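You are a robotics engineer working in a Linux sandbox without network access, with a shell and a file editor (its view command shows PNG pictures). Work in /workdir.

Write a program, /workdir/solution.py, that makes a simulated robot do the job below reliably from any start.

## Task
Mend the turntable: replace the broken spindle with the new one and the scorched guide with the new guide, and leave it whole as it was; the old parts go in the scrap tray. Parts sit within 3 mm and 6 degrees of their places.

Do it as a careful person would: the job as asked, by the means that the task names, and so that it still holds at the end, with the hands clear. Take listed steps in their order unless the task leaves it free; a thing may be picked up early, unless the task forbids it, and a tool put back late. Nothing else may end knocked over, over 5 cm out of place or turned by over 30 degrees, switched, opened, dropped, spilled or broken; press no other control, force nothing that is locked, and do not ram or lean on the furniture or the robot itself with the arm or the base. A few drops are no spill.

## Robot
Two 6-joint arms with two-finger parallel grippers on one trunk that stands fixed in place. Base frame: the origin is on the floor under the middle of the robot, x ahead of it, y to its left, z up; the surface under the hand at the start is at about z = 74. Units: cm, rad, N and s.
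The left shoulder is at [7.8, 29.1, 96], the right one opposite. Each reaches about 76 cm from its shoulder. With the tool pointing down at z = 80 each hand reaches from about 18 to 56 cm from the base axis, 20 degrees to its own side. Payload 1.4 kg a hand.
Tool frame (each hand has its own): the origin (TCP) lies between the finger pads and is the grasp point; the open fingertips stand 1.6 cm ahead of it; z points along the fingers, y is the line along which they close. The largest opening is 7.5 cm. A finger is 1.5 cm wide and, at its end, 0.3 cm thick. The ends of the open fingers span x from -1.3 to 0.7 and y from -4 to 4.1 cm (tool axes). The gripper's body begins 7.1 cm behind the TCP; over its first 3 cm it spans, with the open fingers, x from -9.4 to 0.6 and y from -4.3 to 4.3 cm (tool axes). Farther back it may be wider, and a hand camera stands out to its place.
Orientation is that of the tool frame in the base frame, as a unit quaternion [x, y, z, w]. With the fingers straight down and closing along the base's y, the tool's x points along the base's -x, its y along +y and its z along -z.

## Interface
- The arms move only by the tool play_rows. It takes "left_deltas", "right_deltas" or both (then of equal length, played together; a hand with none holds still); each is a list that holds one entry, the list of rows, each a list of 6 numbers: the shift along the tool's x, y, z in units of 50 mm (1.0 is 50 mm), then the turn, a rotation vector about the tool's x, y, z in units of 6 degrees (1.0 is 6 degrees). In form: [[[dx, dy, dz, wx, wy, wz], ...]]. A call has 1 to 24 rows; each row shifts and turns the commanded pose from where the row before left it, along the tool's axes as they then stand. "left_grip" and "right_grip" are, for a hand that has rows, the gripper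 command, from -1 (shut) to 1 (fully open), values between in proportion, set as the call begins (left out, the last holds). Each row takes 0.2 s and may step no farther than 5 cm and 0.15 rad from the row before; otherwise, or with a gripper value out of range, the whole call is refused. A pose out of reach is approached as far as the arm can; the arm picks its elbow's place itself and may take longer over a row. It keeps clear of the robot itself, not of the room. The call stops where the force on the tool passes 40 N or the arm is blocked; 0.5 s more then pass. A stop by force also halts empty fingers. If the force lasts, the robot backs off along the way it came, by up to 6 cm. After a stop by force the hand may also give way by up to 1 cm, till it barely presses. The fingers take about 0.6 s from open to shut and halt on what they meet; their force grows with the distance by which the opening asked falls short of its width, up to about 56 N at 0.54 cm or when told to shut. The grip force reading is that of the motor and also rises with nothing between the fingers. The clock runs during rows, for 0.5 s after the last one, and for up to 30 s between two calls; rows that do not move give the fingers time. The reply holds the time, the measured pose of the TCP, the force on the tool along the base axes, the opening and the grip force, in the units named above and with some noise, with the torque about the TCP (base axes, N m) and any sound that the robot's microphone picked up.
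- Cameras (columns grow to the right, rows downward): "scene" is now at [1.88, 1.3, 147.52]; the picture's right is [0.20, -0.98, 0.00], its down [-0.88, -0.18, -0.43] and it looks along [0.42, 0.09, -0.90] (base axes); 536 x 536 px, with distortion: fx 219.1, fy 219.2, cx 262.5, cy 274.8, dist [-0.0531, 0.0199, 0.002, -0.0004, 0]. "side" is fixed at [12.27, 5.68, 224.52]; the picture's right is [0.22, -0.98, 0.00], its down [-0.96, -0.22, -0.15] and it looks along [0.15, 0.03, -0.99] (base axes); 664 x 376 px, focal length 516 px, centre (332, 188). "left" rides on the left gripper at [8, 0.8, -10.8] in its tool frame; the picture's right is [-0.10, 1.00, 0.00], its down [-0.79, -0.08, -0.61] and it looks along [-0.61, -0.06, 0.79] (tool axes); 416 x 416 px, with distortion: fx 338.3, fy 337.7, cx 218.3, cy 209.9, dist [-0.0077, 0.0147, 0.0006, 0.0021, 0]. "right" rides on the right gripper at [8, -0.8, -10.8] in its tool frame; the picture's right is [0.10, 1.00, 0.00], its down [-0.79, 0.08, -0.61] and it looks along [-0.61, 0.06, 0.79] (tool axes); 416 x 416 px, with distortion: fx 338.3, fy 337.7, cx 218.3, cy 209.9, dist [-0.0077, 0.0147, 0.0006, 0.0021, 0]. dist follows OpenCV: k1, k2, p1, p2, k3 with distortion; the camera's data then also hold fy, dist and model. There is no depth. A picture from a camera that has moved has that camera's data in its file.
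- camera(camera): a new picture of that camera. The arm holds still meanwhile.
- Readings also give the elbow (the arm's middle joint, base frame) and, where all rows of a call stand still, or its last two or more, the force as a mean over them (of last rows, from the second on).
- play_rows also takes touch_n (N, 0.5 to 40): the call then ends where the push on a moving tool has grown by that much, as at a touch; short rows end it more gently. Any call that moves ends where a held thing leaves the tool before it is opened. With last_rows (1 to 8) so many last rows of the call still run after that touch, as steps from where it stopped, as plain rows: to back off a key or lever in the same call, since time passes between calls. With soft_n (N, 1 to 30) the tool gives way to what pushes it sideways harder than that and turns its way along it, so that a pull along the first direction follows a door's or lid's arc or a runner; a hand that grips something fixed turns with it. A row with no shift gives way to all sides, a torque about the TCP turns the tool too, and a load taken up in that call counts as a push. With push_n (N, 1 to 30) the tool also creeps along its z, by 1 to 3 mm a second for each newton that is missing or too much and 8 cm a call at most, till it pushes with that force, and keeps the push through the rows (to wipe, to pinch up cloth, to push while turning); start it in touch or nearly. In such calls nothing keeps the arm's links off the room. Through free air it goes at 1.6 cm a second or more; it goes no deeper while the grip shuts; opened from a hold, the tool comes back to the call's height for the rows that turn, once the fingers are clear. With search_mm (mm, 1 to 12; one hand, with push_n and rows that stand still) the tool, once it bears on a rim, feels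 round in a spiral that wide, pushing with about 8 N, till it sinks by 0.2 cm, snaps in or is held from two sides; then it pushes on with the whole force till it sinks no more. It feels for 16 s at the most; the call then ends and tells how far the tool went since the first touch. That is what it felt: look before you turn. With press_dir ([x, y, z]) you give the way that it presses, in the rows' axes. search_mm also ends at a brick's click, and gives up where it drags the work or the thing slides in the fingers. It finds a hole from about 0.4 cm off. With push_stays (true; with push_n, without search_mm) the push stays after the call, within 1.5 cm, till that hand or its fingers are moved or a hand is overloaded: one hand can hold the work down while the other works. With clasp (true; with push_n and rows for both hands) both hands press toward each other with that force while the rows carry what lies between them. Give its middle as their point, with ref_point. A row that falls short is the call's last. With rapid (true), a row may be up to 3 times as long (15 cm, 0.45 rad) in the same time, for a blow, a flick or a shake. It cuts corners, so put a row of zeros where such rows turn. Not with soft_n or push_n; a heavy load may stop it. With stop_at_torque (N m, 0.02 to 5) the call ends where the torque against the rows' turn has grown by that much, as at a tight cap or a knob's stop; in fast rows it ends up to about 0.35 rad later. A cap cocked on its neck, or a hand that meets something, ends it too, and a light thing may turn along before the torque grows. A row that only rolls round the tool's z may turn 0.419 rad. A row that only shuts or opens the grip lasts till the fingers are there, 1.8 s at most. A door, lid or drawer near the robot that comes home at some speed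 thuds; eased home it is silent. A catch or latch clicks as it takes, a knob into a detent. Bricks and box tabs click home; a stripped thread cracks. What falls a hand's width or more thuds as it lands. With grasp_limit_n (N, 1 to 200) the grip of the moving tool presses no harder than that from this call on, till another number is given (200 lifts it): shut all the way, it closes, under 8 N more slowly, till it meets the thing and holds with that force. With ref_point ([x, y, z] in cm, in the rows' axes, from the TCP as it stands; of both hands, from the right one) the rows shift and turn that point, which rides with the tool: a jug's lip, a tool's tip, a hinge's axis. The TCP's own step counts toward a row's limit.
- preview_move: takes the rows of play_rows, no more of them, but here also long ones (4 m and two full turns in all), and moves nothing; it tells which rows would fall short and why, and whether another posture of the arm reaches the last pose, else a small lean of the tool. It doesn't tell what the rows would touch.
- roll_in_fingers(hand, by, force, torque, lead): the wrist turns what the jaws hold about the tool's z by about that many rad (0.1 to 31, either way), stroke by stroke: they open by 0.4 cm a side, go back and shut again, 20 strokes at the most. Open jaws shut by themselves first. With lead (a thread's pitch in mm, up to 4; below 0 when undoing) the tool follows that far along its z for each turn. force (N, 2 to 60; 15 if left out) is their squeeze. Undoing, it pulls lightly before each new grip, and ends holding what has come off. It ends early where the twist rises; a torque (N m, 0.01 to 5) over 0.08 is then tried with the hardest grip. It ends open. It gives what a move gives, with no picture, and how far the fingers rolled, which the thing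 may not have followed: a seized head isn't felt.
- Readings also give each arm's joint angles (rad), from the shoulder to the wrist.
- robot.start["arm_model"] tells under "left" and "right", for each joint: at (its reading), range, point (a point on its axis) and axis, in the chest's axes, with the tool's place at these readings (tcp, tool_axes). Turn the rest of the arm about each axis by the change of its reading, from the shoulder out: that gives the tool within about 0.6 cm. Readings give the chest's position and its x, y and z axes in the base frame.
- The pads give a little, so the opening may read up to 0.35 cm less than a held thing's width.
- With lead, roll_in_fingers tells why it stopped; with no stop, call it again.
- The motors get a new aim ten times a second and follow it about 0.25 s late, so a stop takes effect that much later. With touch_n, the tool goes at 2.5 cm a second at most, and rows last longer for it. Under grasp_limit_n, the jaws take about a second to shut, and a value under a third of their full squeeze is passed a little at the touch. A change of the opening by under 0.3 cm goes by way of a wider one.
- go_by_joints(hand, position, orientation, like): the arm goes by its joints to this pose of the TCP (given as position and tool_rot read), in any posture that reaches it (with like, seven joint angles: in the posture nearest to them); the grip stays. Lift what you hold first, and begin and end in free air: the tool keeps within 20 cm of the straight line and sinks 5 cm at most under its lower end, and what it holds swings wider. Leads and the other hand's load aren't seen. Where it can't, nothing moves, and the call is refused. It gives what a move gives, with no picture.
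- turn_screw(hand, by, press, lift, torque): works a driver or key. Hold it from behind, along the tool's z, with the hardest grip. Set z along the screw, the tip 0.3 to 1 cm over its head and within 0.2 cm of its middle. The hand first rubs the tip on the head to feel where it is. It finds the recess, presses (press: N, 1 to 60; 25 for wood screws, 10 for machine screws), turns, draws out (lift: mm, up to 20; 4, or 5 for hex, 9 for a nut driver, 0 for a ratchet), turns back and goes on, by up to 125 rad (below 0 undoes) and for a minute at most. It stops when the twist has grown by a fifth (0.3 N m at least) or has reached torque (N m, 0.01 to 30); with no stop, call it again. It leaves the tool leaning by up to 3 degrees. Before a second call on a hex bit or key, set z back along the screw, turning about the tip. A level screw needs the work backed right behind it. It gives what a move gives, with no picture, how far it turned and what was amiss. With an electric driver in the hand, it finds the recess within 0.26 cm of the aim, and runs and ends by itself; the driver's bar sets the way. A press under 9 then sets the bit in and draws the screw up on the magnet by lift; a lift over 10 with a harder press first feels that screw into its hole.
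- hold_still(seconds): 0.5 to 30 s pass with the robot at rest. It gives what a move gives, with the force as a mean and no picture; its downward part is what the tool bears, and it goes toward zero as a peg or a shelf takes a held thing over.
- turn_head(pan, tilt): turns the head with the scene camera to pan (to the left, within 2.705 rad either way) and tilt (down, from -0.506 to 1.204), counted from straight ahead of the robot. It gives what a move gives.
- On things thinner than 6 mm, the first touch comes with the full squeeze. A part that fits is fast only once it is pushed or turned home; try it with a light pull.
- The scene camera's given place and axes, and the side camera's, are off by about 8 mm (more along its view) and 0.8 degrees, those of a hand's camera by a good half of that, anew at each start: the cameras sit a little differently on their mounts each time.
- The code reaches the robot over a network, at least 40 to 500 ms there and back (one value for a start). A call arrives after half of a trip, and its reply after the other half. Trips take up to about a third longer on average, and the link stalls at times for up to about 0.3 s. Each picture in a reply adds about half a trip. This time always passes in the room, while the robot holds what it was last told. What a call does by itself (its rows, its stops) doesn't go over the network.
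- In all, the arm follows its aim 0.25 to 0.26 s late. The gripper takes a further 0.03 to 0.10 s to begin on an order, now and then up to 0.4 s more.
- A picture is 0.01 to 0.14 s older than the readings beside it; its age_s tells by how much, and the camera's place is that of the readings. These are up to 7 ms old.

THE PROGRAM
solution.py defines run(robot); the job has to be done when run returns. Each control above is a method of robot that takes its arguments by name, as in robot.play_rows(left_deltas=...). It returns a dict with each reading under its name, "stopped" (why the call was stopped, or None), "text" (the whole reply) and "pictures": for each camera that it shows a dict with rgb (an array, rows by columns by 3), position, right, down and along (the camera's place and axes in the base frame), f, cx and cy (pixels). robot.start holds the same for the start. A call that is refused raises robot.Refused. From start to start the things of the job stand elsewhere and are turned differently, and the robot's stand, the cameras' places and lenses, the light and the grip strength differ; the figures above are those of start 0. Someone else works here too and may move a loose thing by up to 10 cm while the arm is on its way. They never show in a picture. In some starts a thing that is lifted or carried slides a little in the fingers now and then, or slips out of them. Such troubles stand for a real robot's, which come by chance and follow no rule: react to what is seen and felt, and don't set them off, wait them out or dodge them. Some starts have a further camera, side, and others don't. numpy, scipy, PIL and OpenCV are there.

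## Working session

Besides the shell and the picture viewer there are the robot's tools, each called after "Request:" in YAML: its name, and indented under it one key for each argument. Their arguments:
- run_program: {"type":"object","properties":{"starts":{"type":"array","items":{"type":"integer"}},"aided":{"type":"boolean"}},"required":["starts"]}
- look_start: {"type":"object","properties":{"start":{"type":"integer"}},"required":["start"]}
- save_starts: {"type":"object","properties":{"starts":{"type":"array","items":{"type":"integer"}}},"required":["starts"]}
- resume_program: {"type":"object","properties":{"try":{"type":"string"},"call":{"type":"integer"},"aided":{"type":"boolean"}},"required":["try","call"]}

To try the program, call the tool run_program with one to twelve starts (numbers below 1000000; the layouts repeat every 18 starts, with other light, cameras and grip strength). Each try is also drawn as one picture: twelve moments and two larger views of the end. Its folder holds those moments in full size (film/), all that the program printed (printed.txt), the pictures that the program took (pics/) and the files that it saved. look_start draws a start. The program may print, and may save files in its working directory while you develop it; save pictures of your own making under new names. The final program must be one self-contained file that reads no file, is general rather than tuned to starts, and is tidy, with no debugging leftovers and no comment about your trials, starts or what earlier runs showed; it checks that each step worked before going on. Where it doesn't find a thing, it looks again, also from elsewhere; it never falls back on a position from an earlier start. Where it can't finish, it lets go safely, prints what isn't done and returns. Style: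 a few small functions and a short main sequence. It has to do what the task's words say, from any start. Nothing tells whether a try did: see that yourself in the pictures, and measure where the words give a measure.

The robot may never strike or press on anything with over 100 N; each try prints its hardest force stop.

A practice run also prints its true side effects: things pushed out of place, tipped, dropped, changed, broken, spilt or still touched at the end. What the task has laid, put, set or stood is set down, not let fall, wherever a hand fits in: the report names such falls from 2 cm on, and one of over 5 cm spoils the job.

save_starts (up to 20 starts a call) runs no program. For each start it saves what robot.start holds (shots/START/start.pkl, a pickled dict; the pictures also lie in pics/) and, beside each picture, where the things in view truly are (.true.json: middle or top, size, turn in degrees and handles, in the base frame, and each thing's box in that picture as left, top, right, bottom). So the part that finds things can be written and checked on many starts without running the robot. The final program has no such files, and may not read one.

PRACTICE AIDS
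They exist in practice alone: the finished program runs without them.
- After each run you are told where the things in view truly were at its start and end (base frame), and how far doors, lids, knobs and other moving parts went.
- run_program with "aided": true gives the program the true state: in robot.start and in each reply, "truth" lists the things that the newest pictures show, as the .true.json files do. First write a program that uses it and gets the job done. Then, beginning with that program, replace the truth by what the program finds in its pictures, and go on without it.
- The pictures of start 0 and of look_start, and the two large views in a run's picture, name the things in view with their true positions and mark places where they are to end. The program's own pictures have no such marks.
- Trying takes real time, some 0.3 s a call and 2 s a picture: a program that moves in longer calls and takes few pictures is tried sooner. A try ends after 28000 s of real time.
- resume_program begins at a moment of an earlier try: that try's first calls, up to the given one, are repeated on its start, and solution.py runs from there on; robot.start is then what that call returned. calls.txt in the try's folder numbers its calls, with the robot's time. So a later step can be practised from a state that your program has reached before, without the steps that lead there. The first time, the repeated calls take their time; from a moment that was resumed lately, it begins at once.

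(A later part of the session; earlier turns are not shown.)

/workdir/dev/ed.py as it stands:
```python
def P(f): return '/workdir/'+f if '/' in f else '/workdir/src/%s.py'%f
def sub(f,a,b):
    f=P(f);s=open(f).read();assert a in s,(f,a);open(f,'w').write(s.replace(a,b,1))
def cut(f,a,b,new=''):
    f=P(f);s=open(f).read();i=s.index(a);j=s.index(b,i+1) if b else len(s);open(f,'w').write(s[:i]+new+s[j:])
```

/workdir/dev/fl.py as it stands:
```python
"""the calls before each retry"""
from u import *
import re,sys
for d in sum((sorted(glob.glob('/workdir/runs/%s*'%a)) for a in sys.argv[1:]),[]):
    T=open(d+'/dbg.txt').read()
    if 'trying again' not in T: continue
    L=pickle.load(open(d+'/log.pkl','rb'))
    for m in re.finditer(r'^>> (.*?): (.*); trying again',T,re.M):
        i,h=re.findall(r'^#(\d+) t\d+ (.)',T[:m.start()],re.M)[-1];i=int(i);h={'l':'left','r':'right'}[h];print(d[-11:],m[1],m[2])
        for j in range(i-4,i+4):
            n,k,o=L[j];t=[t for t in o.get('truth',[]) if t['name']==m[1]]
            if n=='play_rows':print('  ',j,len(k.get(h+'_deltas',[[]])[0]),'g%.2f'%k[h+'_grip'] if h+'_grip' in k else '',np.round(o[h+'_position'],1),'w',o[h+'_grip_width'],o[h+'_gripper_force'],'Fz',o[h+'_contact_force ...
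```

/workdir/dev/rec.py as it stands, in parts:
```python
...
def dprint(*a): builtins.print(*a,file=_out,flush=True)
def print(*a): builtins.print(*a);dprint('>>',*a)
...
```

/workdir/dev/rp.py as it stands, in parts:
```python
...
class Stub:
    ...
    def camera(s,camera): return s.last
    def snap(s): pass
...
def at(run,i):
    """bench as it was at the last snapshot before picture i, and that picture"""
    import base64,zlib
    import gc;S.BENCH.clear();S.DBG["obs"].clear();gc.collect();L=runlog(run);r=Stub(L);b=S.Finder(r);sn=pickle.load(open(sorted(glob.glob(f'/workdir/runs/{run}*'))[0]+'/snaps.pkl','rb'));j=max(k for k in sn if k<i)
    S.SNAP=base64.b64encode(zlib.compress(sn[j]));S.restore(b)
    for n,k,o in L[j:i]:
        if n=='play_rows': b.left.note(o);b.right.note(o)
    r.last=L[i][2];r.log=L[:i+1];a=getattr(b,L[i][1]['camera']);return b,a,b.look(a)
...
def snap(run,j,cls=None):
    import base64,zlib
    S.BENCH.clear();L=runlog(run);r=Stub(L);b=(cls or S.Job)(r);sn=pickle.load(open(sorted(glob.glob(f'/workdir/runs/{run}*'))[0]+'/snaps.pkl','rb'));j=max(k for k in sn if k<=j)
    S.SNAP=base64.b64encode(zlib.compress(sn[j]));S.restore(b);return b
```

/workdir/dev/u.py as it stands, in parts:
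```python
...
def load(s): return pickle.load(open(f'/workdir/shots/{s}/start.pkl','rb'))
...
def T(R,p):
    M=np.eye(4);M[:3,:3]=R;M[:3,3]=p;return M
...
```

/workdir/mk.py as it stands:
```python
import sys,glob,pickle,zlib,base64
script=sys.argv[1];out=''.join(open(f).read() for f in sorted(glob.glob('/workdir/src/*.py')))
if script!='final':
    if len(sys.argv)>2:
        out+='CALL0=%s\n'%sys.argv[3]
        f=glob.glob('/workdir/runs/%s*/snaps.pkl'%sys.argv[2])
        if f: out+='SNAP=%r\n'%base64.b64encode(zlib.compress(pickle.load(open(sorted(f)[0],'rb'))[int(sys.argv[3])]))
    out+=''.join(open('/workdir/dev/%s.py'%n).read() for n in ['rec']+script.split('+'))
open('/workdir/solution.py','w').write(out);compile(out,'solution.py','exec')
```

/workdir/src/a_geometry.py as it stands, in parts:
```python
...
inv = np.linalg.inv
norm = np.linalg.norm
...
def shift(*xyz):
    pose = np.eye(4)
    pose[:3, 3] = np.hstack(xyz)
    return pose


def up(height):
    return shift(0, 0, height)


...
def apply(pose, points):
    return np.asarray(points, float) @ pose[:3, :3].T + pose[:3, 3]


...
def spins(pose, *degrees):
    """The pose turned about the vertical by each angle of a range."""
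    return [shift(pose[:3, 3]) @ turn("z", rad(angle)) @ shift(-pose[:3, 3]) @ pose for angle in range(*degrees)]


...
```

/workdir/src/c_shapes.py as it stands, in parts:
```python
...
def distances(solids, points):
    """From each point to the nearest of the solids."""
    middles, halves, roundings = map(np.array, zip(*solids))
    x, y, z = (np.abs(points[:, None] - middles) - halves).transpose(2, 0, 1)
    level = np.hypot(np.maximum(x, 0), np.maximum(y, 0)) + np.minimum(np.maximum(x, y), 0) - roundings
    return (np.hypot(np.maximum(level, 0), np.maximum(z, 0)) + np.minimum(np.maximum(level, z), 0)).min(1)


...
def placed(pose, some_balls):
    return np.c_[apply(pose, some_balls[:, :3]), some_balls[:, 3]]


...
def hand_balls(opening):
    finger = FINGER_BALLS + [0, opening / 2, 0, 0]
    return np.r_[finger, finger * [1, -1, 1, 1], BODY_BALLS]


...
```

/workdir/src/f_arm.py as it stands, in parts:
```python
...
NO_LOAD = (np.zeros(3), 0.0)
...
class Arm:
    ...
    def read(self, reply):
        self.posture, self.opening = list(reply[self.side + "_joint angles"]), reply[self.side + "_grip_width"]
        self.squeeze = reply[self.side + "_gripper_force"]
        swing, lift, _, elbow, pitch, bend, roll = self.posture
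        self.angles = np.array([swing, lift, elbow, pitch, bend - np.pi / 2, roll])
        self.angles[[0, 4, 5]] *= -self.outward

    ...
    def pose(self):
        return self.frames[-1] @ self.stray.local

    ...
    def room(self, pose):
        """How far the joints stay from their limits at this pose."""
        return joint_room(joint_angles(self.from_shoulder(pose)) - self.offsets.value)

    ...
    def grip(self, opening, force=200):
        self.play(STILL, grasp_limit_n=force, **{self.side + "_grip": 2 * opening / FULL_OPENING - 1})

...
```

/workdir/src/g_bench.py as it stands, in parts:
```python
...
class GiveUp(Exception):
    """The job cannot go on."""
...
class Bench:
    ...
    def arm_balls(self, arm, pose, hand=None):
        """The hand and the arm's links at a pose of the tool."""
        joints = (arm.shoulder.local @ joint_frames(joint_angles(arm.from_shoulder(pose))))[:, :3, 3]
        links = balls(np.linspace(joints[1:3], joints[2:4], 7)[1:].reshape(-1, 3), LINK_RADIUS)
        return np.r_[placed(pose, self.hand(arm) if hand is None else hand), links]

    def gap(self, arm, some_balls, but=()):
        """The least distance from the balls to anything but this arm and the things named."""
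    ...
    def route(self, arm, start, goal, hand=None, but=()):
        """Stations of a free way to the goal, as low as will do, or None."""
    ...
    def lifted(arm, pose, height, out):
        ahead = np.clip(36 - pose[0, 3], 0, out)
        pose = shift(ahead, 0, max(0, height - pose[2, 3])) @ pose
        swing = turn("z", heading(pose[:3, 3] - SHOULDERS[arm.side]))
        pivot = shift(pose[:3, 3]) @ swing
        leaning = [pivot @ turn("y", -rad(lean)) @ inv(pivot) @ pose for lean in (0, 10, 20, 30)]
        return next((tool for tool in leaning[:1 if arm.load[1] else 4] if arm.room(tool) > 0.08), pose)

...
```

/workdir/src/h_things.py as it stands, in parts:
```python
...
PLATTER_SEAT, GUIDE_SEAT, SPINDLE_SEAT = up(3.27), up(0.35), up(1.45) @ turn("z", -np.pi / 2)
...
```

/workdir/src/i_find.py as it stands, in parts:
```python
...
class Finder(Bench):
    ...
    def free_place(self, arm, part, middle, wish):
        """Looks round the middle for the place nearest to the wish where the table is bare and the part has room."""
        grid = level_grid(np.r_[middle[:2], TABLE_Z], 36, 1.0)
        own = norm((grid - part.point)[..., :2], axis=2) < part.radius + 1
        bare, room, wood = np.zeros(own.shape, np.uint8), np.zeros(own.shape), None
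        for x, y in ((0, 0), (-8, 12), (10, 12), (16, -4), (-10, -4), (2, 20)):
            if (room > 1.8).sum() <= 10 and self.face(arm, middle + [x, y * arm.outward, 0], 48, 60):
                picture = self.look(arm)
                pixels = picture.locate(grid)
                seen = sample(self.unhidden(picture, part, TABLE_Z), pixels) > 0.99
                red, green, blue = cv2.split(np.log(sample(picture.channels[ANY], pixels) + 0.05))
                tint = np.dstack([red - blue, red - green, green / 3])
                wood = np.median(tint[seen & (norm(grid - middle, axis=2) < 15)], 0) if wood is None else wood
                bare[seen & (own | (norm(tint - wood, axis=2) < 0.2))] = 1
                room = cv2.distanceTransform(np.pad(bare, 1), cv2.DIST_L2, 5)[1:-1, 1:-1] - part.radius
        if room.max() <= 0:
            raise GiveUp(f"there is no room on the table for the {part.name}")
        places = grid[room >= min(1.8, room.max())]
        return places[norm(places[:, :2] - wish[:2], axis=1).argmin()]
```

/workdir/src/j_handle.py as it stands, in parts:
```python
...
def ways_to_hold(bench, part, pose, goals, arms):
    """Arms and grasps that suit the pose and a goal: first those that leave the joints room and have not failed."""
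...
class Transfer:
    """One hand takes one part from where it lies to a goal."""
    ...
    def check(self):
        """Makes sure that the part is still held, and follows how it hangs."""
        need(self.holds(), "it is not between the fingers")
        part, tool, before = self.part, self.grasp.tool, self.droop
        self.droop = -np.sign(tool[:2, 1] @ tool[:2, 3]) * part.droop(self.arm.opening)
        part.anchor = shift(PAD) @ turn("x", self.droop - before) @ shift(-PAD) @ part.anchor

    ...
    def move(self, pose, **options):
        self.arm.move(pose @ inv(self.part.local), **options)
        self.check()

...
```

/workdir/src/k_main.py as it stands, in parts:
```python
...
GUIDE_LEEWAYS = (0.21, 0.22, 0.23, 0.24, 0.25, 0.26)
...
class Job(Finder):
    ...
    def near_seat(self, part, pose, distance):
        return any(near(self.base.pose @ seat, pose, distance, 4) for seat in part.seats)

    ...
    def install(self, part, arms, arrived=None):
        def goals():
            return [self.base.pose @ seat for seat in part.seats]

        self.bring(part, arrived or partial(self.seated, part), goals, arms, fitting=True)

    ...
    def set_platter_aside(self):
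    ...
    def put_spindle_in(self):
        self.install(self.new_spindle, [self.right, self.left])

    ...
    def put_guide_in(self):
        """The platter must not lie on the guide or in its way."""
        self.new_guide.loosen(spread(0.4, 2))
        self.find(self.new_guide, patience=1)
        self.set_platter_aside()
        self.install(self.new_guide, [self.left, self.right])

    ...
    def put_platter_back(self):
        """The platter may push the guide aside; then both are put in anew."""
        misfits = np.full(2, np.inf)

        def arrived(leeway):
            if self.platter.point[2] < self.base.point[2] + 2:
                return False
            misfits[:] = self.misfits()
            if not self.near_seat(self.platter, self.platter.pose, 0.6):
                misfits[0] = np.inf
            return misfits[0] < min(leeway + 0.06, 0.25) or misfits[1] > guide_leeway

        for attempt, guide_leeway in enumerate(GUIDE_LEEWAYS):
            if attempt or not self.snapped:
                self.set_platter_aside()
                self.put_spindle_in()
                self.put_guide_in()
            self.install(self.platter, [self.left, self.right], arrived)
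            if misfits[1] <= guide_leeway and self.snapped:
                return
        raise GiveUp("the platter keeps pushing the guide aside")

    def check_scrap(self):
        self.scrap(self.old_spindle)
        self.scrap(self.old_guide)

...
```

View /workdir/v/a.png

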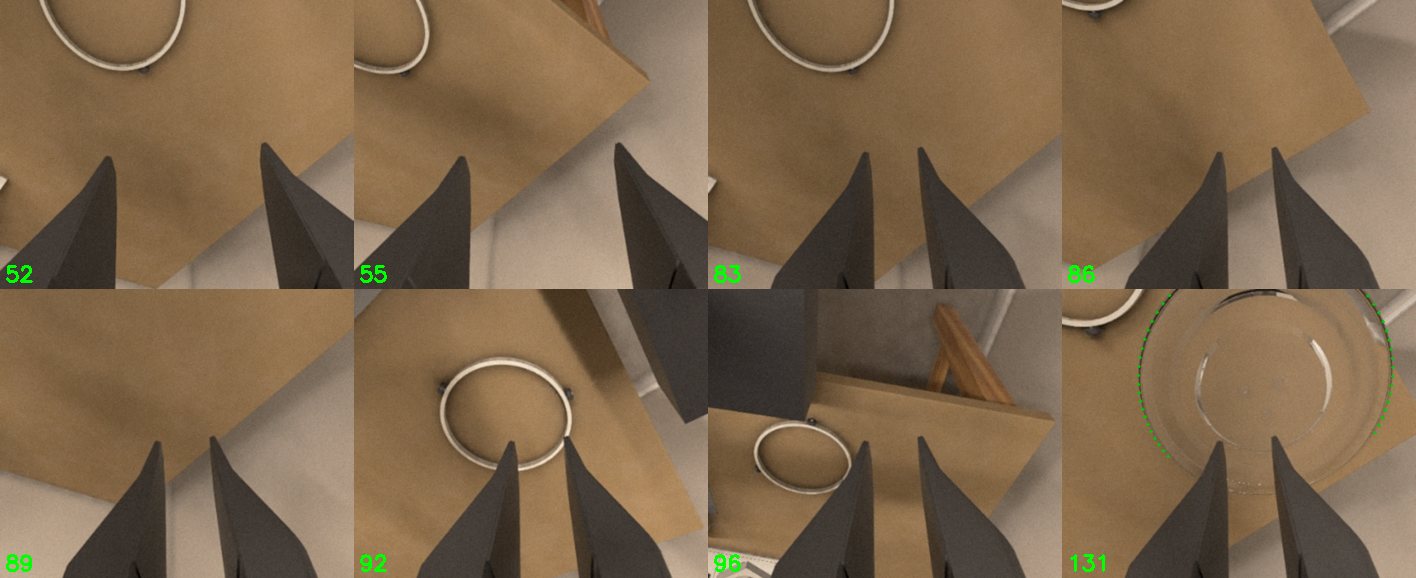

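```bash
cd /workdir/dev && cat > t.py <<'EOF'
from rp import *
import time,itertools
b=snap('047_start126',89);P=b.platter;rad=np.radians
print(P.point,b.new_guide.point)
for place in ([33,64,74],[30,63,74],[40,63,74]):
    goals=S.spins(S.shift(place)@P.rests[0],0,360,10)
    t=time.time();pl=list(itertools.islice(S.ways_to_hold(b,P,P.pose,goals,[b.left]),40))
    print(place,len(pl),time.time()-t)
    for p in pl[:8]:
        a=b.left;hand=np.r_[S.hand_balls(p.grasp.widths[1]),S.placed(inv(p.grasp.tool),P.balls)];but=[P,b.right]
        s,e=(S.up(P.lift)@q@p.grasp.tool for q in (P.pose,p.goal))
        w=b.route(a,s,e,hand,but)
        path=a.path([s,b.lifted(a,e,86,0),e],1.5)
        print(s[:3,3].round(0),e[:3,3].round(0),w is not None and np.round([x[2,3] for x in w]),'gap',np.round([b.gap(a,b.arm_balls(a,q,hand),but) for q in (s,e)],1),'min %.1f room %.2f'%(min(b.gap(a,b.arm_balls(a,q,hand),but) for q in path),min(a.room(q) for q in path)))
EOF
python t.py
```

```text
[38.6   8.49 82.3 ] [32.23 41.22 74.67]
[33, 64, 74] 40 0.13358211517333984
[45. 19. 86.] [22. 70. 80.] [86. 86. 86. 85. 85. 85. 84. 84. 80.] gap [2.3 2.8] min -0.5 room 0.41
[45. 19. 86.] [22. 68. 80.] [86. 86. 86. 86. 86. 86. 86. 86. 80.] gap [2.3 3. ] min -0.5 room 0.41
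[45. 19. 86.] [21. 66. 80.] [88. 88. 88. 88. 88. 88. 88. 80.] gap [2.3 3. ] min -0.5 room 0.42
[45. 19. 86.] [21. 64. 80.] [88. 88. 88. 88. 88. 88. 88. 80.] gap [2.3 3. ] min -0.5 room 0.43
[45. 19. 86.] [21. 62. 80.] [88. 88. 88. 88. 88. 88. 88. 80.] gap [2.3 2.9] min -0.5 room 0.44
[45. 19. 86.] [22. 60. 80.] [88. 88. 88. 88. 88. 88. 88. 80.] gap [2.3 3. ] min -0.5 room 0.44
[45. 19. 86.] [24. 72. 80.] [86. 86. 86. 85. 85. 85. 84. 84. 80.] gap [2.3 1.8] min -0.6 room 0.62
[45. 19. 86.] [22. 70. 80.] [91. 91. 91. 91. 91. 91. 91. 91. 80.] gap [2.3 3. ] min -0.6 room 0.76
[30, 63, 74] 40 0.1457960605621338
[45. 19. 86.] [21. 71. 80.] [86. 86. 86. 85. 85. 85. 84. 84. 80.] gap [2.3 1.2] min -0.5 room 0.24
[45. 19. 86.] [19. 69. 80.] [86. 86. 86. 86. 86. 86. 86. 86. 80.] gap [2.3 3. ] min -0.5 room 0.41
[45. 19. 86.] [19. 67. 80.] [88. 88. 88. 88. 88. 88. 88. 88. 80.] gap [2.3 3. ] min -0.5 room 0.41
[45. 19. 86.] [18. 65. 80.] [91. 91. 80.] gap [2.3 3. ] min -0.5 room 0.42
[45. 19. 86.] [18. 63. 80.] [91. 91. 80.] gap [2.3 3. ] min -0.5 room 0.43
[45. 19. 86.] [18. 61. 80.] [88. 88. 80.] gap [2.3 1.2] min -0.5 room 0.43
[45. 19. 86.] [21. 71. 80.] [91. 91. 80.] gap [2.3 2.9] min -0.5 room 0.61
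[45. 19. 86.] [19. 69. 80.] [91. 91. 80.] gap [2.3 3. ] min -0.5 room 0.76
[40, 63, 74] 40 0.1255354881286621
[45. 19. 86.] [29. 69. 80.] [86. 86. 86. 85. 85. 84. 84. 80.] gap [2.3 3. ] min -1.6 room 0.41
[45. 19. 86.] [29. 67. 80.] [88. 88. 88. 88. 88. 88. 88. 80.] gap [2.3 3. ] min -1.7 room 0.42
[45. 19. 86.] [28. 65. 80.] [88. 88. 88. 88. 88. 88. 88. 80.] gap [2.3 3. ] min -1.8 room 0.42
[45. 19. 86.] [28. 63. 80.] [88. 88. 88. 88. 88. 88. 88. 80.] gap [2.3 3. ] min -2.1 room 0.43
[45. 19. 86.] [28. 61. 80.] [88. 88. 88. 88. 88. 88. 80.] gap [2.3 3. ] min -2.5 room 0.44
[45. 19. 86.] [29. 59. 80.] [86. 86. 85. 85. 84. 84. 80.] gap [2.3 3. ] min -3.0 room 0.45
[45. 19. 86.] [30. 57. 80.] [88. 88. 88. 88. 88. 88. 80.] gap [2.3 3. ] min -3.7 room 0.46
[45. 19. 86.] [31. 55. 80.] [88. 88. 88. 88. 88. 88. 88. 80.] gap [2.3 3. ] min -4.5 room 0.46
```

```bash
cd /workdir/dev && cat > t.py <<'EOF'
from rp import *
import time,itertools
for ids,j in (((52,55),55),((83,86,89),89)):
    pics=[]
    for i in ids:
        b,a,p=at('047_start126',i)
        class C: pass
        c=C();c.pose=p.camera.pose;p.camera=c;pics.append(p)
    b=snap('047_start126',j);P=b.platter;it=iter(pics);b.face=lambda *a:True;b.look=lambda a:next(it)
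    place=b.free_place(b.left,P,S.apply(b.base.pose,[0,48,-5]),[38,45])
    goals=S.spins(S.shift(place)@P.rests[0],0,360,10)
    t=time.time();pl=list(itertools.islice(S.ways_to_hold(b,P,P.pose,goals,[b.left]),400))
    print(place,len(pl),time.time()-t)
    for p in pl[:60:8]:
        a=b.left;hand=np.r_[S.hand_balls(p.grasp.widths[1]),S.placed(inv(p.grasp.tool),P.balls)];but=[P,b.right]
        s,e=(S.up(P.lift)@q@p.grasp.tool for q in (P.pose,p.goal))
        w=b.route(a,s,e,hand,but)
        path=a.path([s,b.lifted(a,e,86,0),e],1.5)
        print(s[:3,3].round(0),e[:3,3].round(0),w is not None and np.round([x[2,3] for x in w]),'gap',np.round([b.gap(a,b.arm_balls(a,q,hand),but) for q in (s,e)],1),'min %.1f room %.2f'%(min(b.gap(a,b.arm_balls(a,q,hand),but) for q in path),min(a.room(q) for q in path)))
EOF
python t.py | grep -v pic
```

```text
[51.06 53.43 74.  ] 120 0.22839832305908203
[37. 20. 86.] [42. 61. 80.] [100. 100. 100. 100. 100. 100.  80.] gap [ 2.2 -0.9] min -5.4 room 0.59
[37. 20. 86.] [39. 53. 80.] False gap [ 2.2 -0.9] min -5.4 room 0.86
[41. 20. 86.] [39. 51. 80.] False gap [ 2.2 -0.9] min -6.2 room 0.77
[33. 19. 86.] [41. 59. 80.] [86. 85. 84. 83. 81. 80. 80.] gap [ 2.2 -0.9] min -5.6 room 0.57
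[33. 19. 86.] [39. 55. 80.] False gap [ 2.2 -0.9] min -5.3 room 0.56
[41. 20. 86.] [40. 59. 80.] False gap [ 2.2 -0.9] min -5.3 room 0.99
[37. 20. 86.] [39. 53. 80.] False gap [ 2.2 -0.9] min -5.4 room 0.81
[36. 20. 86.] [39. 51. 80.] False gap [ 2.2 -0.9] min -5.6 room 0.63
[51.13 53.34 74.  ] 103 0.17756247520446777
[45. 19. 86.] [42. 61. 80.] False gap [ 2.3 -0.9] min -5.3 room 0.41
[45. 19. 86.] [42. 61. 80.] False gap [ 2.3 -0.9] min -5.3 room 0.77
[37. 20. 86.] [42. 61. 80.] [100. 100. 100. 100. 100. 100.  80.] gap [ 2.3 -0.9] min -5.3 room 0.60
[37. 20. 86.] [39. 53. 80.] False gap [ 2.3 -0.9] min -5.4 room 0.85
[36. 20. 86.] [43. 62. 80.] [86. 86. 86. 86. 86. 86. 80.] gap [ 2.3 -0.9] min -5.4 room 0.65
[33. 19. 86.] [39. 55. 80.] False gap [ 2.3 -0.9] min -5.3 room 0.73
[41. 20. 86.] [41. 59. 80.] False gap [ 2.3 -0.9] min -5.2 room 0.99
[36. 20. 86.] [39. 53. 80.] False gap [ 2.3 -0.9] min -5.4 room 0.63
```

```bash
cd /workdir/dev && cat > e.py <<'EOF'
from ed import *
sub('i_find','''        bare, room, wood = np.zeros''','''        beside = np.array([distances(self.base.solids, apply(inv(self.base.pose), row)) > 0 for row in grid])
        bare, room, wood = np.zeros''')
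sub('i_find','bare[seen & (own','bare[seen & beside & (own')
cut('k_main','''        """The platter may push the guide aside; then both''','''    def check_scrap''','''        """The platter may push the guide aside or ride up on the spindle; then both are put in anew."""
        platter, misfits = self.platter, np.full(2, np.inf)

        def arrived(leeway):
            height = apply(inv(self.base.pose @ PLATTER_SEAT), platter.point)[2]
            if height < -1.3:
                return False
            misfits[:] = self.misfits() if height < 0.33 else np.inf
            if not self.near_seat(platter, platter.pose, 0.6):
                misfits[0] = np.inf
            return misfits[0] < min(leeway + 0.06, 0.25) or misfits[1] > guide_leeway

        for attempt, guide_leeway in enumerate(GUIDE_LEEWAYS):
            if attempt or not self.snapped:
                self.set_platter_aside()
                self.put_spindle_in()
                self.put_guide_in()
            self.install(platter, [self.left, self.right], arrived)
            if misfits[1] <= guide_leeway and self.snapped:
                return
        raise GiveUp("the platter does not settle on the guide")

''')
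EOF
python e.py; python t.py | grep -v pic | head -4; cd ..; for s in 123 127 130; do echo == $s; awk '/===== put_platter_back/,0' runs/047_start$s/dbg.txt | grep ">>" | cut -c1-120; done
```

```text
[51.06 53.43 74.  ] 120 0.21360325813293457
[37. 20. 86.] [42. 61. 80.] [100. 100. 100. 100. 100. 100.  80.] gap [ 2.2 -0.9] min -5.4 room 0.59
[37. 20. 86.] [39. 53. 80.] False gap [ 2.2 -0.9] min -5.4 room 0.86
[41. 20. 86.] [39. 51. 80.] False gap [ 2.2 -0.9] min -6.2 room 0.77
== 123
>> MISFIT [0.35 0.23] [[47.9, 3.3, 81.1], [48.0, 3.2, 79.2]]
>> MISFIT [0.16 0.16] [[47.8, 3.0, 81.1], [47.8, 2.9, 79.2]]
== 127
>> MISFIT [0.58 0.24] [[37.7, 13.4, 81.4], [37.8, 13.0, 79.2]]
>> MISFIT [0.7  0.32] [[37.8, 13.6, 81.4], [37.8, 12.9, 79.3]]
>> glass platter: it sags in the fingers; trying again
>> MISFIT [0.09 0.11] [[37.9, 13.0, 81.1], [37.9, 13.0, 79.2]]
== 130
>> MISFIT [0.3  0.25] [[48.2, -7.1, 81.1], [48.2, -7.0, 79.2]]
>> glass platter: it is not between the fingers; trying again
>> MISFIT [0.2  0.04] [[47.8, -7.0, 81.1], [48.1, -7.0, 79.2]]
```

```bash
cd /workdir/dev && cat > e.py <<'EOF'
from ed import *
sub('i_find','row)) > 0 for row','row)) > 0.5 for row')
EOF
python e.py; python t.py | grep -v pic | head -5; cd ..; awk '/===== put_platter_back/,0' runs/047_start127/dbg.txt | grep -v "new spindle" | cut -c1-170 | sed -n 8,48p
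```

```text
[49.06 56.43 74.  ] 120 0.24077296257019043
[37. 20. 86.] [40. 64. 80.] [86. 86. 85. 85. 84. 84. 80.] gap [2.2 2.6] min -4.7 room 0.46
[37. 20. 86.] [37. 56. 80.] False gap [2.2 2.6] min -4.6 room 0.86
[41. 20. 86.] [37. 54. 80.] False gap [2.2 2.6] min -5.4 room 0.80
[33. 19. 86.] [39. 62. 80.] [88. 88. 88. 88. 88. 88. 80.] gap [2.2 2.6] min -5.1 room 0.57
#241 t539 l to [33.1 68.4 77.7] err [-0.19  0.04  0.07] [-0.2  0.2  0.4] trim 5 Fz -0.3 w 2.39   
#242 t541 l to [33.1 68.4 77.7] err [-0.01  0.16  0.1 ] [ 0.3 -0.1  0.2] trim 5 Fz 0.7 w 2.39   
#243 t544 l to [34.  68.5 76.1] err [-0.09 -0.06  0.15] [ 0.2 -0.1  0.1] trim 3 Fz 0.5 w 2.39   
#245 t549 l to [33.9 68.4 78.8] err [ 0.08  0.02 -0.07] [-0.1 -0.4  0.1] trim 4 Fz -5.9 w 0.47   
#246 t552 l to [33.9 68.4 80.5] err [ 0.03  0.14 -0.02] [-0.3 -0.   0.2] trim 5 Fz -5.5 w 0.47   
#249 t566 l to [35.  24.6 86.4] err [ 0.02 -0.02  0.03] [ 0.1 -0.4 -0.2] trim 4 Fz -5.1 w 0.62   
   pic 251 r glass platter OK 0.93/100 chi 10 [37.82 12.65 83.7 ] yaw 2.3 tilt 12.2 rel [ 0.35 -0.07  4.7 ] TRUE [38.3, 13.1, 82.4] -88.0 12
#252 t572 l to [35.5 25.1 83.2] err [-0.07 -0.45  0.37] [-1.  -0.3 -0.6] trim 10 Fz -5.1 w 0.7   
#253 t574 l to [35.5 25.1 83.2] err [-0.11 -0.2   0.17] [-0.3 -0.  -0.4] trim 12 Fz -4.4 w 0.7   
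#254 t576 l to [35.5 25.1 83.1] err [-0.19 -0.11  0.06] [ 0.  -0.  -0.1] trim 12 Fz -4.0 w 0.68   
#255 t578 l to [35.5 25.1 83.1] err [-0.15 -0.1   0.03] [-0.   0.  -0.1] trim 12 Fz -4.3 w 0.68   
#256 t580 l to [35.5 25.1 83.1] err [-0.1  -0.09  0.02] [-0.   0.  -0.1] trim 12 Fz -4.6 w 0.68   
#257 t582 l to [35.5 25.1 83.1] err [-0.02 -0.01  0.01] [-0.   0.1 -0. ] trim 12 Fz -4.8 w 0.67   
   pic 259 r glass platter OK 0.86/89 chi 27 [37.82 12.48 82.67] yaw 0.1 tilt 1.7 rel [ 0.35 -0.24  3.67] TRUE [38.4, 12.8, 81.3] -91.0 2
#260 t586 l to [35.4 25.3 83.5] err [-0.13 -0.13 -0.11] [-0.2  0.7 -0.2] trim 12 Fz -5.5 w 0.7   
#261 t588 l to [35.5 25.3 83.2] err [-0.05 -0.23  0.27] [-0.8 -0.2 -0.2] trim 18 Fz -4.7 w 0.73   
#262 t590 l to [35.4 25.3 83.3] err [-0.13  0.04 -0.1 ] [-0.1  0.4  0.1] trim 18 Fz -4.4 w 0.71   
#263 t592 l to [35.5 25.3 83.1] err [-0.15  0.03 -0.01] [-0.1  0.2  0.1] trim 19 Fz -4.7 w 0.7   
#264 t594 l to [35.5 25.4 83.3] err [-0.12  0.01 -0.01] [-0.8  0.5  0.2] trim 22 Fz -5.8 w 0.7   
#265 t596 l to [35.5 25.3 83.1] err [-0.1   0.01 -0.03] [ 0.  -0.1  0.1] trim 23 Fz -4.8 w 0.7   
   pic 267 r glass platter OK 0.82/84 chi 21 [37.66 12.69 82.77] yaw -0.2 tilt 1.1 rel [ 0.19 -0.03  3.77] TRUE [38.2, 13.1, 81.3] -91.0 2
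#268 t600 l to [35.6 25.5 83.4] err [-0.1  -0.12 -0.18] [-0.1  0.5 -0.2] trim 23 Fz -5.8 w 0.7   
#269 t602 l to [35.6 25.5 83.4] err [-0.08 -0.11 -0.12] [-0.1  0.3 -0.2] trim 23 Fz -6.3 w 0.7   
#270 t604 l to [35.6 25.5 83.4] err [-0.07 -0.11 -0.02] [-0.   0.2 -0.2] trim 23 Fz -5.6 w 0.71   
#271 t606 l to [35.5 25.5 83.2] err [-0.04 -0.15  0.16] [-0.6  0.1 -0.3] trim 25 Fz -4.9 w 0.73   
#272 t608 l to [35.5 25.5 83.3] err [-0.01 -0.16  0.08] [ 0.  -0.2 -0.3] trim 25 Fz -4.7 w 0.73   
#273 t610 l to [35.5 25.5 83.3] err [-0.03 -0.13  0.02] [ 0.  -0.  -0.3] trim 25 Fz -4.9 w 0.73   
#274 t612 l to [35.5 25.5 83.3] err [-0.03 -0.14  0.03] [ 0.  -0.  -0.3] trim 25 Fz -4.3 w 0.73   
#275 t613 l to [35.5 25.5 83.3] err [-0.02 -0.02  0.06] [-0.   0.1 -0. ] trim 25 Fz -5.0 w 0.72   
#276 t616 l to [34.8 25.3 82. ] err [0.28 0.09 0.23] [-0.1 -1.1  0.1] trim 25 Fz -0.5 w 0.66 1.0  
#277 t619 l to [35.1 25.3 82.3] err [ 0.03  0.29 -0.24] [ 1.4 -0.8 -0.7] trim 3 Fz 1.3 w 0.54 0  
#279 t626 l to [33.9 27.6 87.7] err [-0.21 -0.06 -0.09] [-0.4  0.2 -0.4] trim 3 Fz -0.6 w 2.44   
#280 t629 l to [32. 42. 97.] err [ 0.12 -0.13  0.21] [-0.3 -0.6 -0.6] trim 3 Fz 0.7 w 2.44   
   pic 282 r glass platter OK 1.00/101 chi 4 [37.05 13.09 82.66] yaw 0.4 tilt 5.5 rel [-0.45  0.4   3.66] TRUE [37.7, 13.4, 81.4] -93.0 5
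   sight 284 glass platter 1.00/101 [-0.42  0.35  3.68] yaw 0.1 tilt 5.6
   sight 284 new guide 0.72/105 [-0.27  0.03  0.75] yaw 79.8 tilt 0.8
#285 t638 l to [33.8 19.5 99.7] err [-0.08  0.07  0.18] [ 0.1 -0.1  0.6] trim 5 Fz 0.9 w 2.44   
   sight 287 glass platter 0.90/73 [-0.41  0.62  3.72] yaw 0.1 tilt 5.8
   sight 287 new guide 0.65/106 [-0.28  0.31  0.72] yaw 80.0 tilt 0.7
>> MISFIT [0.58 0.24] [[37.7, 13.4, 81.4], [37.8, 13.0, 79.2]]
#288 t645 l to [32. 42. 97.] err [ 0.1   0.14 -0.21] [-0.3  0.1 -0.4] trim 3 Fz -1.5 w 2.44   
```

```bash
cd /workdir && cat runs/04*/dbg.txt | grep "trying again" | sort | uniq -c | sort -rn; ls -d runs/04* | wc -l; cd dev; python fl.py 047 046 | cut -c1-200 | grep -E "^[^ ]|left the" | head -50
```

```text
     28 >> glass platter: it is not between the fingers; trying again
     11 >> new guide: it has been moved; trying again
     11 >> glass platter: it is not to be seen in the fingers; trying again
      8 >> scorched guide: it is not between the fingers; trying again
      8 >> new guide: it is not between the fingers; trying again
      3 >> new spindle: it has been moved; trying again
      2 >> new spindle: it is not between the fingers; trying again
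      2 >> glass platter: it does not go home; trying again
      1 >> scorched guide: it has been moved; trying again
      1 >> new spindle: its way is blocked; trying again
      1 >> new spindle: it does not go home; trying again
      1 >> new guide: the hand is blocked; trying again
      1 >> glass platter: there is no way to it; trying again
      1 >> glass platter: its way is blocked; trying again
      1 >> glass platter: it sags in the fingers; trying again
      1 >> broken spindle: it is not between the fingers; trying again
71
47_start123 scorched guide it is not between the fingers
   171 13  [40.5  4.6 84.3] w 0.0 44.2 Fz -1.0 ([48.4, 3.1, 79.2], 0) ight hand): the held thing left the tool; the commanded pose is now th 
47_start126 glass platter its way is blocked
47_start126 glass platter it is not between the fingers
   318 24  [44.1 23.  89.4] w 0.0 42.9 Fz -0.9 ([48.4, 35.9, 75.2], 0) eft hand): the held thing left the tool; the commanded pose is now the 
47_start127 glass platter it sags in the fingers
47_start130 glass platter it is not between the fingers
   358 24  [39.2 28.2 87.7] w 0.0 36.3 Fz 0.9 ([48.3, 20.5, 75.2], 0) ft hand): the held thing left the tool; the commanded pose is now the  
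47_start133 new spindle it has been moved
47_start133 glass platter it is not between the fingers
   264 24  [32.6 63.6 87.7] w 0.0 42.6 Fz 0.9 ([41.2, 63.9, 75.2], 0) eft hand): the held thing left the tool; the commanded pose is now the 
46_start112 scorched guide it is not between the fingers
   157 13  [44.4  0.2 84.8] w 0.0 41.3 Fz 1.5 ([48.0, -7.2, 79.2], 0) ight hand): the held thing left the tool; the commanded pose is now th 
46_start112 scorched guide it has been moved
46_start112 scorched guide it is not between the fingers
46_start116 new guide it is not between the fingers
   210 24  [41.2 30.8 86.1] w 0.02 0.0 Fz -0.4 ([44.5, 27.3, 74.7], 0) eft hand): the held thing left the tool; the commanded pose is now the 
46_start121 broken spindle it is not between the fingers
   110 24  [ 48.4 -24.3  82.8] w 2.37 0.1 Fz -2.5 ([57.4, -14.9, 75.9], 57) ight hand): the held thing left the tool; the commanded pose is now th thud
```

```bash
cd /workdir/dev && cat > pc.py <<'EOF'
"""platter carries"""
from u import *
import sys
R=[]
for d in sum((sorted(glob.glob('/workdir/runs/%s*'%a)) for a in sys.argv[1:]),[]):
    L=pickle.load(open(d+'/log.pkl','rb'));T=open(d+'/dbg.txt').read();other=sum(1 for l in T.split('\n') if 'not between' in l and 'platter' not in l)
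    g=[i for i,(m,k,o) in enumerate(L) if k.get('left_grip')==-1 and k.get('grasp_limit_n')==200];pre=[]
    for i in g:
        j=next((j for j in range(i+1,len(L)) if 'left_grip' in L[j][1]),len(L))
        W=[L[x][2]['left_grip_width'] for x in range(i,j) if L[x][0]=='play_rows']
        if len(W)<2: pre.append(W[0]);continue
        drop=min(W)<0.1;W2=[w for w in W if w>.1]
        R.append((d[-12:],i,L[i][2]['left_gripper_force'],'base' if L[i][2]['left_position'][2]>80 else 'table',pre,W2[:5],max(W2),'DROP' if drop else '',other));pre=[]
print(len(R),np.percentile([r[2] for r in R],[0,10,50,90,100]))
for r in R:
    if r[7] or r[6]-r[5][0]>.08: print(*r)
for lo,hi in ((0,.44),(.44,.48),(.48,.52),(.52,.57),(.57,1)): 
    x=[r for r in R if lo<r[5][0]<=hi];print(lo,hi,len(x),sum(bool(r[7]) for r in x))
EOF
python pc.py 043 044 045 046 047
```

```text
165 [49.4  52.88 56.2  59.   60.2 ]
/043_start20 62 59.2 base [1.08] [0.5, 0.5, 0.5] 0.5 DROP 0
/043_start22 264 53.4 table [] [0.48, 0.48, 0.48, 0.48, 0.59] 0.73  2
/043_start27 68 58.0 base [0.46, 0.42, 0.88] [0.46, 0.46, 0.46, 0.58] 0.58 DROP 2
/043_start36 76 55.8 base [0.41, 0.44, 0.44] [0.63] 0.63 DROP 1
/043_start36 404 55.7 table [] [0.52] 0.52 DROP 1
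/044_start42 61 57.0 base [0.43] [0.49, 0.49, 0.49, 0.69] 0.69 DROP 2
/044_start43 348 55.4 base [0.38, 0.41, 0.43, 0.43] [0.43, 0.43] 0.43 DROP 0
/045_start43 61 55.2 base [0.46] [0.49, 0.49, 0.49, 0.7, 0.51] 0.7  1
/045_start43 415 55.4 table [0.41] [0.54, 0.54, 0.54, 0.62, 0.62] 0.7  1
/045_start43 511 55.3 base [0.43] [0.51, 0.51, 0.51, 0.51, 0.62] 0.62  1
/045_start64 304 55.8 table [0.89, 0.73] [0.43, 0.43, 0.43, 0.46, 0.46] 0.57  0
/045_start82 459 55.7 base [] [0.59] 0.59 DROP 1
046_start112 61 53.5 base [1.04] [0.43, 0.43, 0.43, 0.43, 0.57] 0.57  2
047_start126 314 56.3 table [0.43, 0.87, 0.78] [0.5, 0.5, 0.5, 0.65] 0.65 DROP 0
047_start127 244 49.4 table [] [0.47, 0.47, 0.47, 0.47, 0.62] 0.73  0
047_start127 302 49.9 base [] [0.55, 0.55, 0.55, 0.55, 0.65] 0.65  0
047_start127 344 50.3 table [0.41] [0.49, 0.49, 0.49, 0.49, 0.66] 0.8  0
047_start127 407 50.3 base [] [0.47, 0.58, 0.7, 0.49, 0.43] 0.7  0
047_start130 306 52.7 base [0.41, 0.43, 0.42, 0.41] [0.42, 0.43, 0.43, 0.43, 0.7] 0.7  0
047_start130 354 52.8 table [0.42, 0.45] [0.56, 0.56, 0.56, 0.53] 0.56 DROP 0
047_start133 261 55.0 table [0.46] [0.55, 0.55, 0.55] 0.55 DROP 0
0 0.44 33 1
0.44 0.48 25 1
0.48 0.52 52 4
0.52 0.57 38 2
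0.57 1 17 2
```

```bash
cd /workdir/dev && cat > zd.py <<'EOF'
_carry=Transfer.carry;DROP={'rng':None,'n':{}}
CH={'glass platter':0.6,'new spindle':0.8,'new guide':0.4,'scorched guide':0.3,'broken spindle':0.3}
def carry_(self,pose):
    arm,part=self.arm,self.part
    if DROP['rng'] is None: DROP['rng']=np.random.default_rng(int(arm.robot.start['pictures']['left']['rgb'].astype(int).sum()))
    rng=DROP['rng'];key=part.name
    if not DROP['n'].get(key) and rng.random()<CH[key]:
        DROP['n'][key]=1;way=self.bench.route(arm,arm.pose,pose@inv(part.local))
        if way:
            path=arm.path([arm.pose,*way],1.5)
            if key=='glass platter':
                d=np.array([norm(((q@part.local)[:3,3]-self.bench.base.point)[:2]) for q in path]);k=abs(d-rng.uniform(2,30)).argmin()
            else: k=rng.integers(len(path))
            arm.move(*path[:k+1],step=2);dprint('>> DEVDROP',part.name,part.point)
            arm.grip(min(7.4,arm.opening+2.5));arm.load=NO_LOAD;arm.trim=self.free_trim;arm.move(arm.pose@up(-1.5));arm.grip(0);self.check()
    _carry(self,pose)
Transfer.carry=carry_
EOF
cat > res.py <<'EOF'
"""verdict from the last truth of aided runs"""
from u import *
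import sys,re
HUB=[(38,8),(38,13),(48,3),(43,3),(48,-7),(33,-2),(43,-2),(43,13),(38,-7),(43,-7),(48,13),(43,8),(48,-7),(43,8),(43,3),(48,3),(38,13),(43,13)]
for d in sum((sorted(glob.glob('/workdir/runs/%s*'%a)) for a in sys.argv[1:]),[]):
    T=open(d+'/dbg.txt').read();print('==',d[-12:])
    for m in re.finditer(r'^>> (DEVDROP (\w+ \w+).*|.*)$',T,re.M):
        if m[2]:
            n=re.search(r'pic (\d+) . '+m[2]+r'.*TRUE (.*)',T[m.end():]);print('  drop',m[2],n and (n[1],n[2]))
        elif 'not between' not in m[1]: print('     ',m[1][:110])
EOF
cd .. && python mk.py zd+z0
```

```text
(no output)
```

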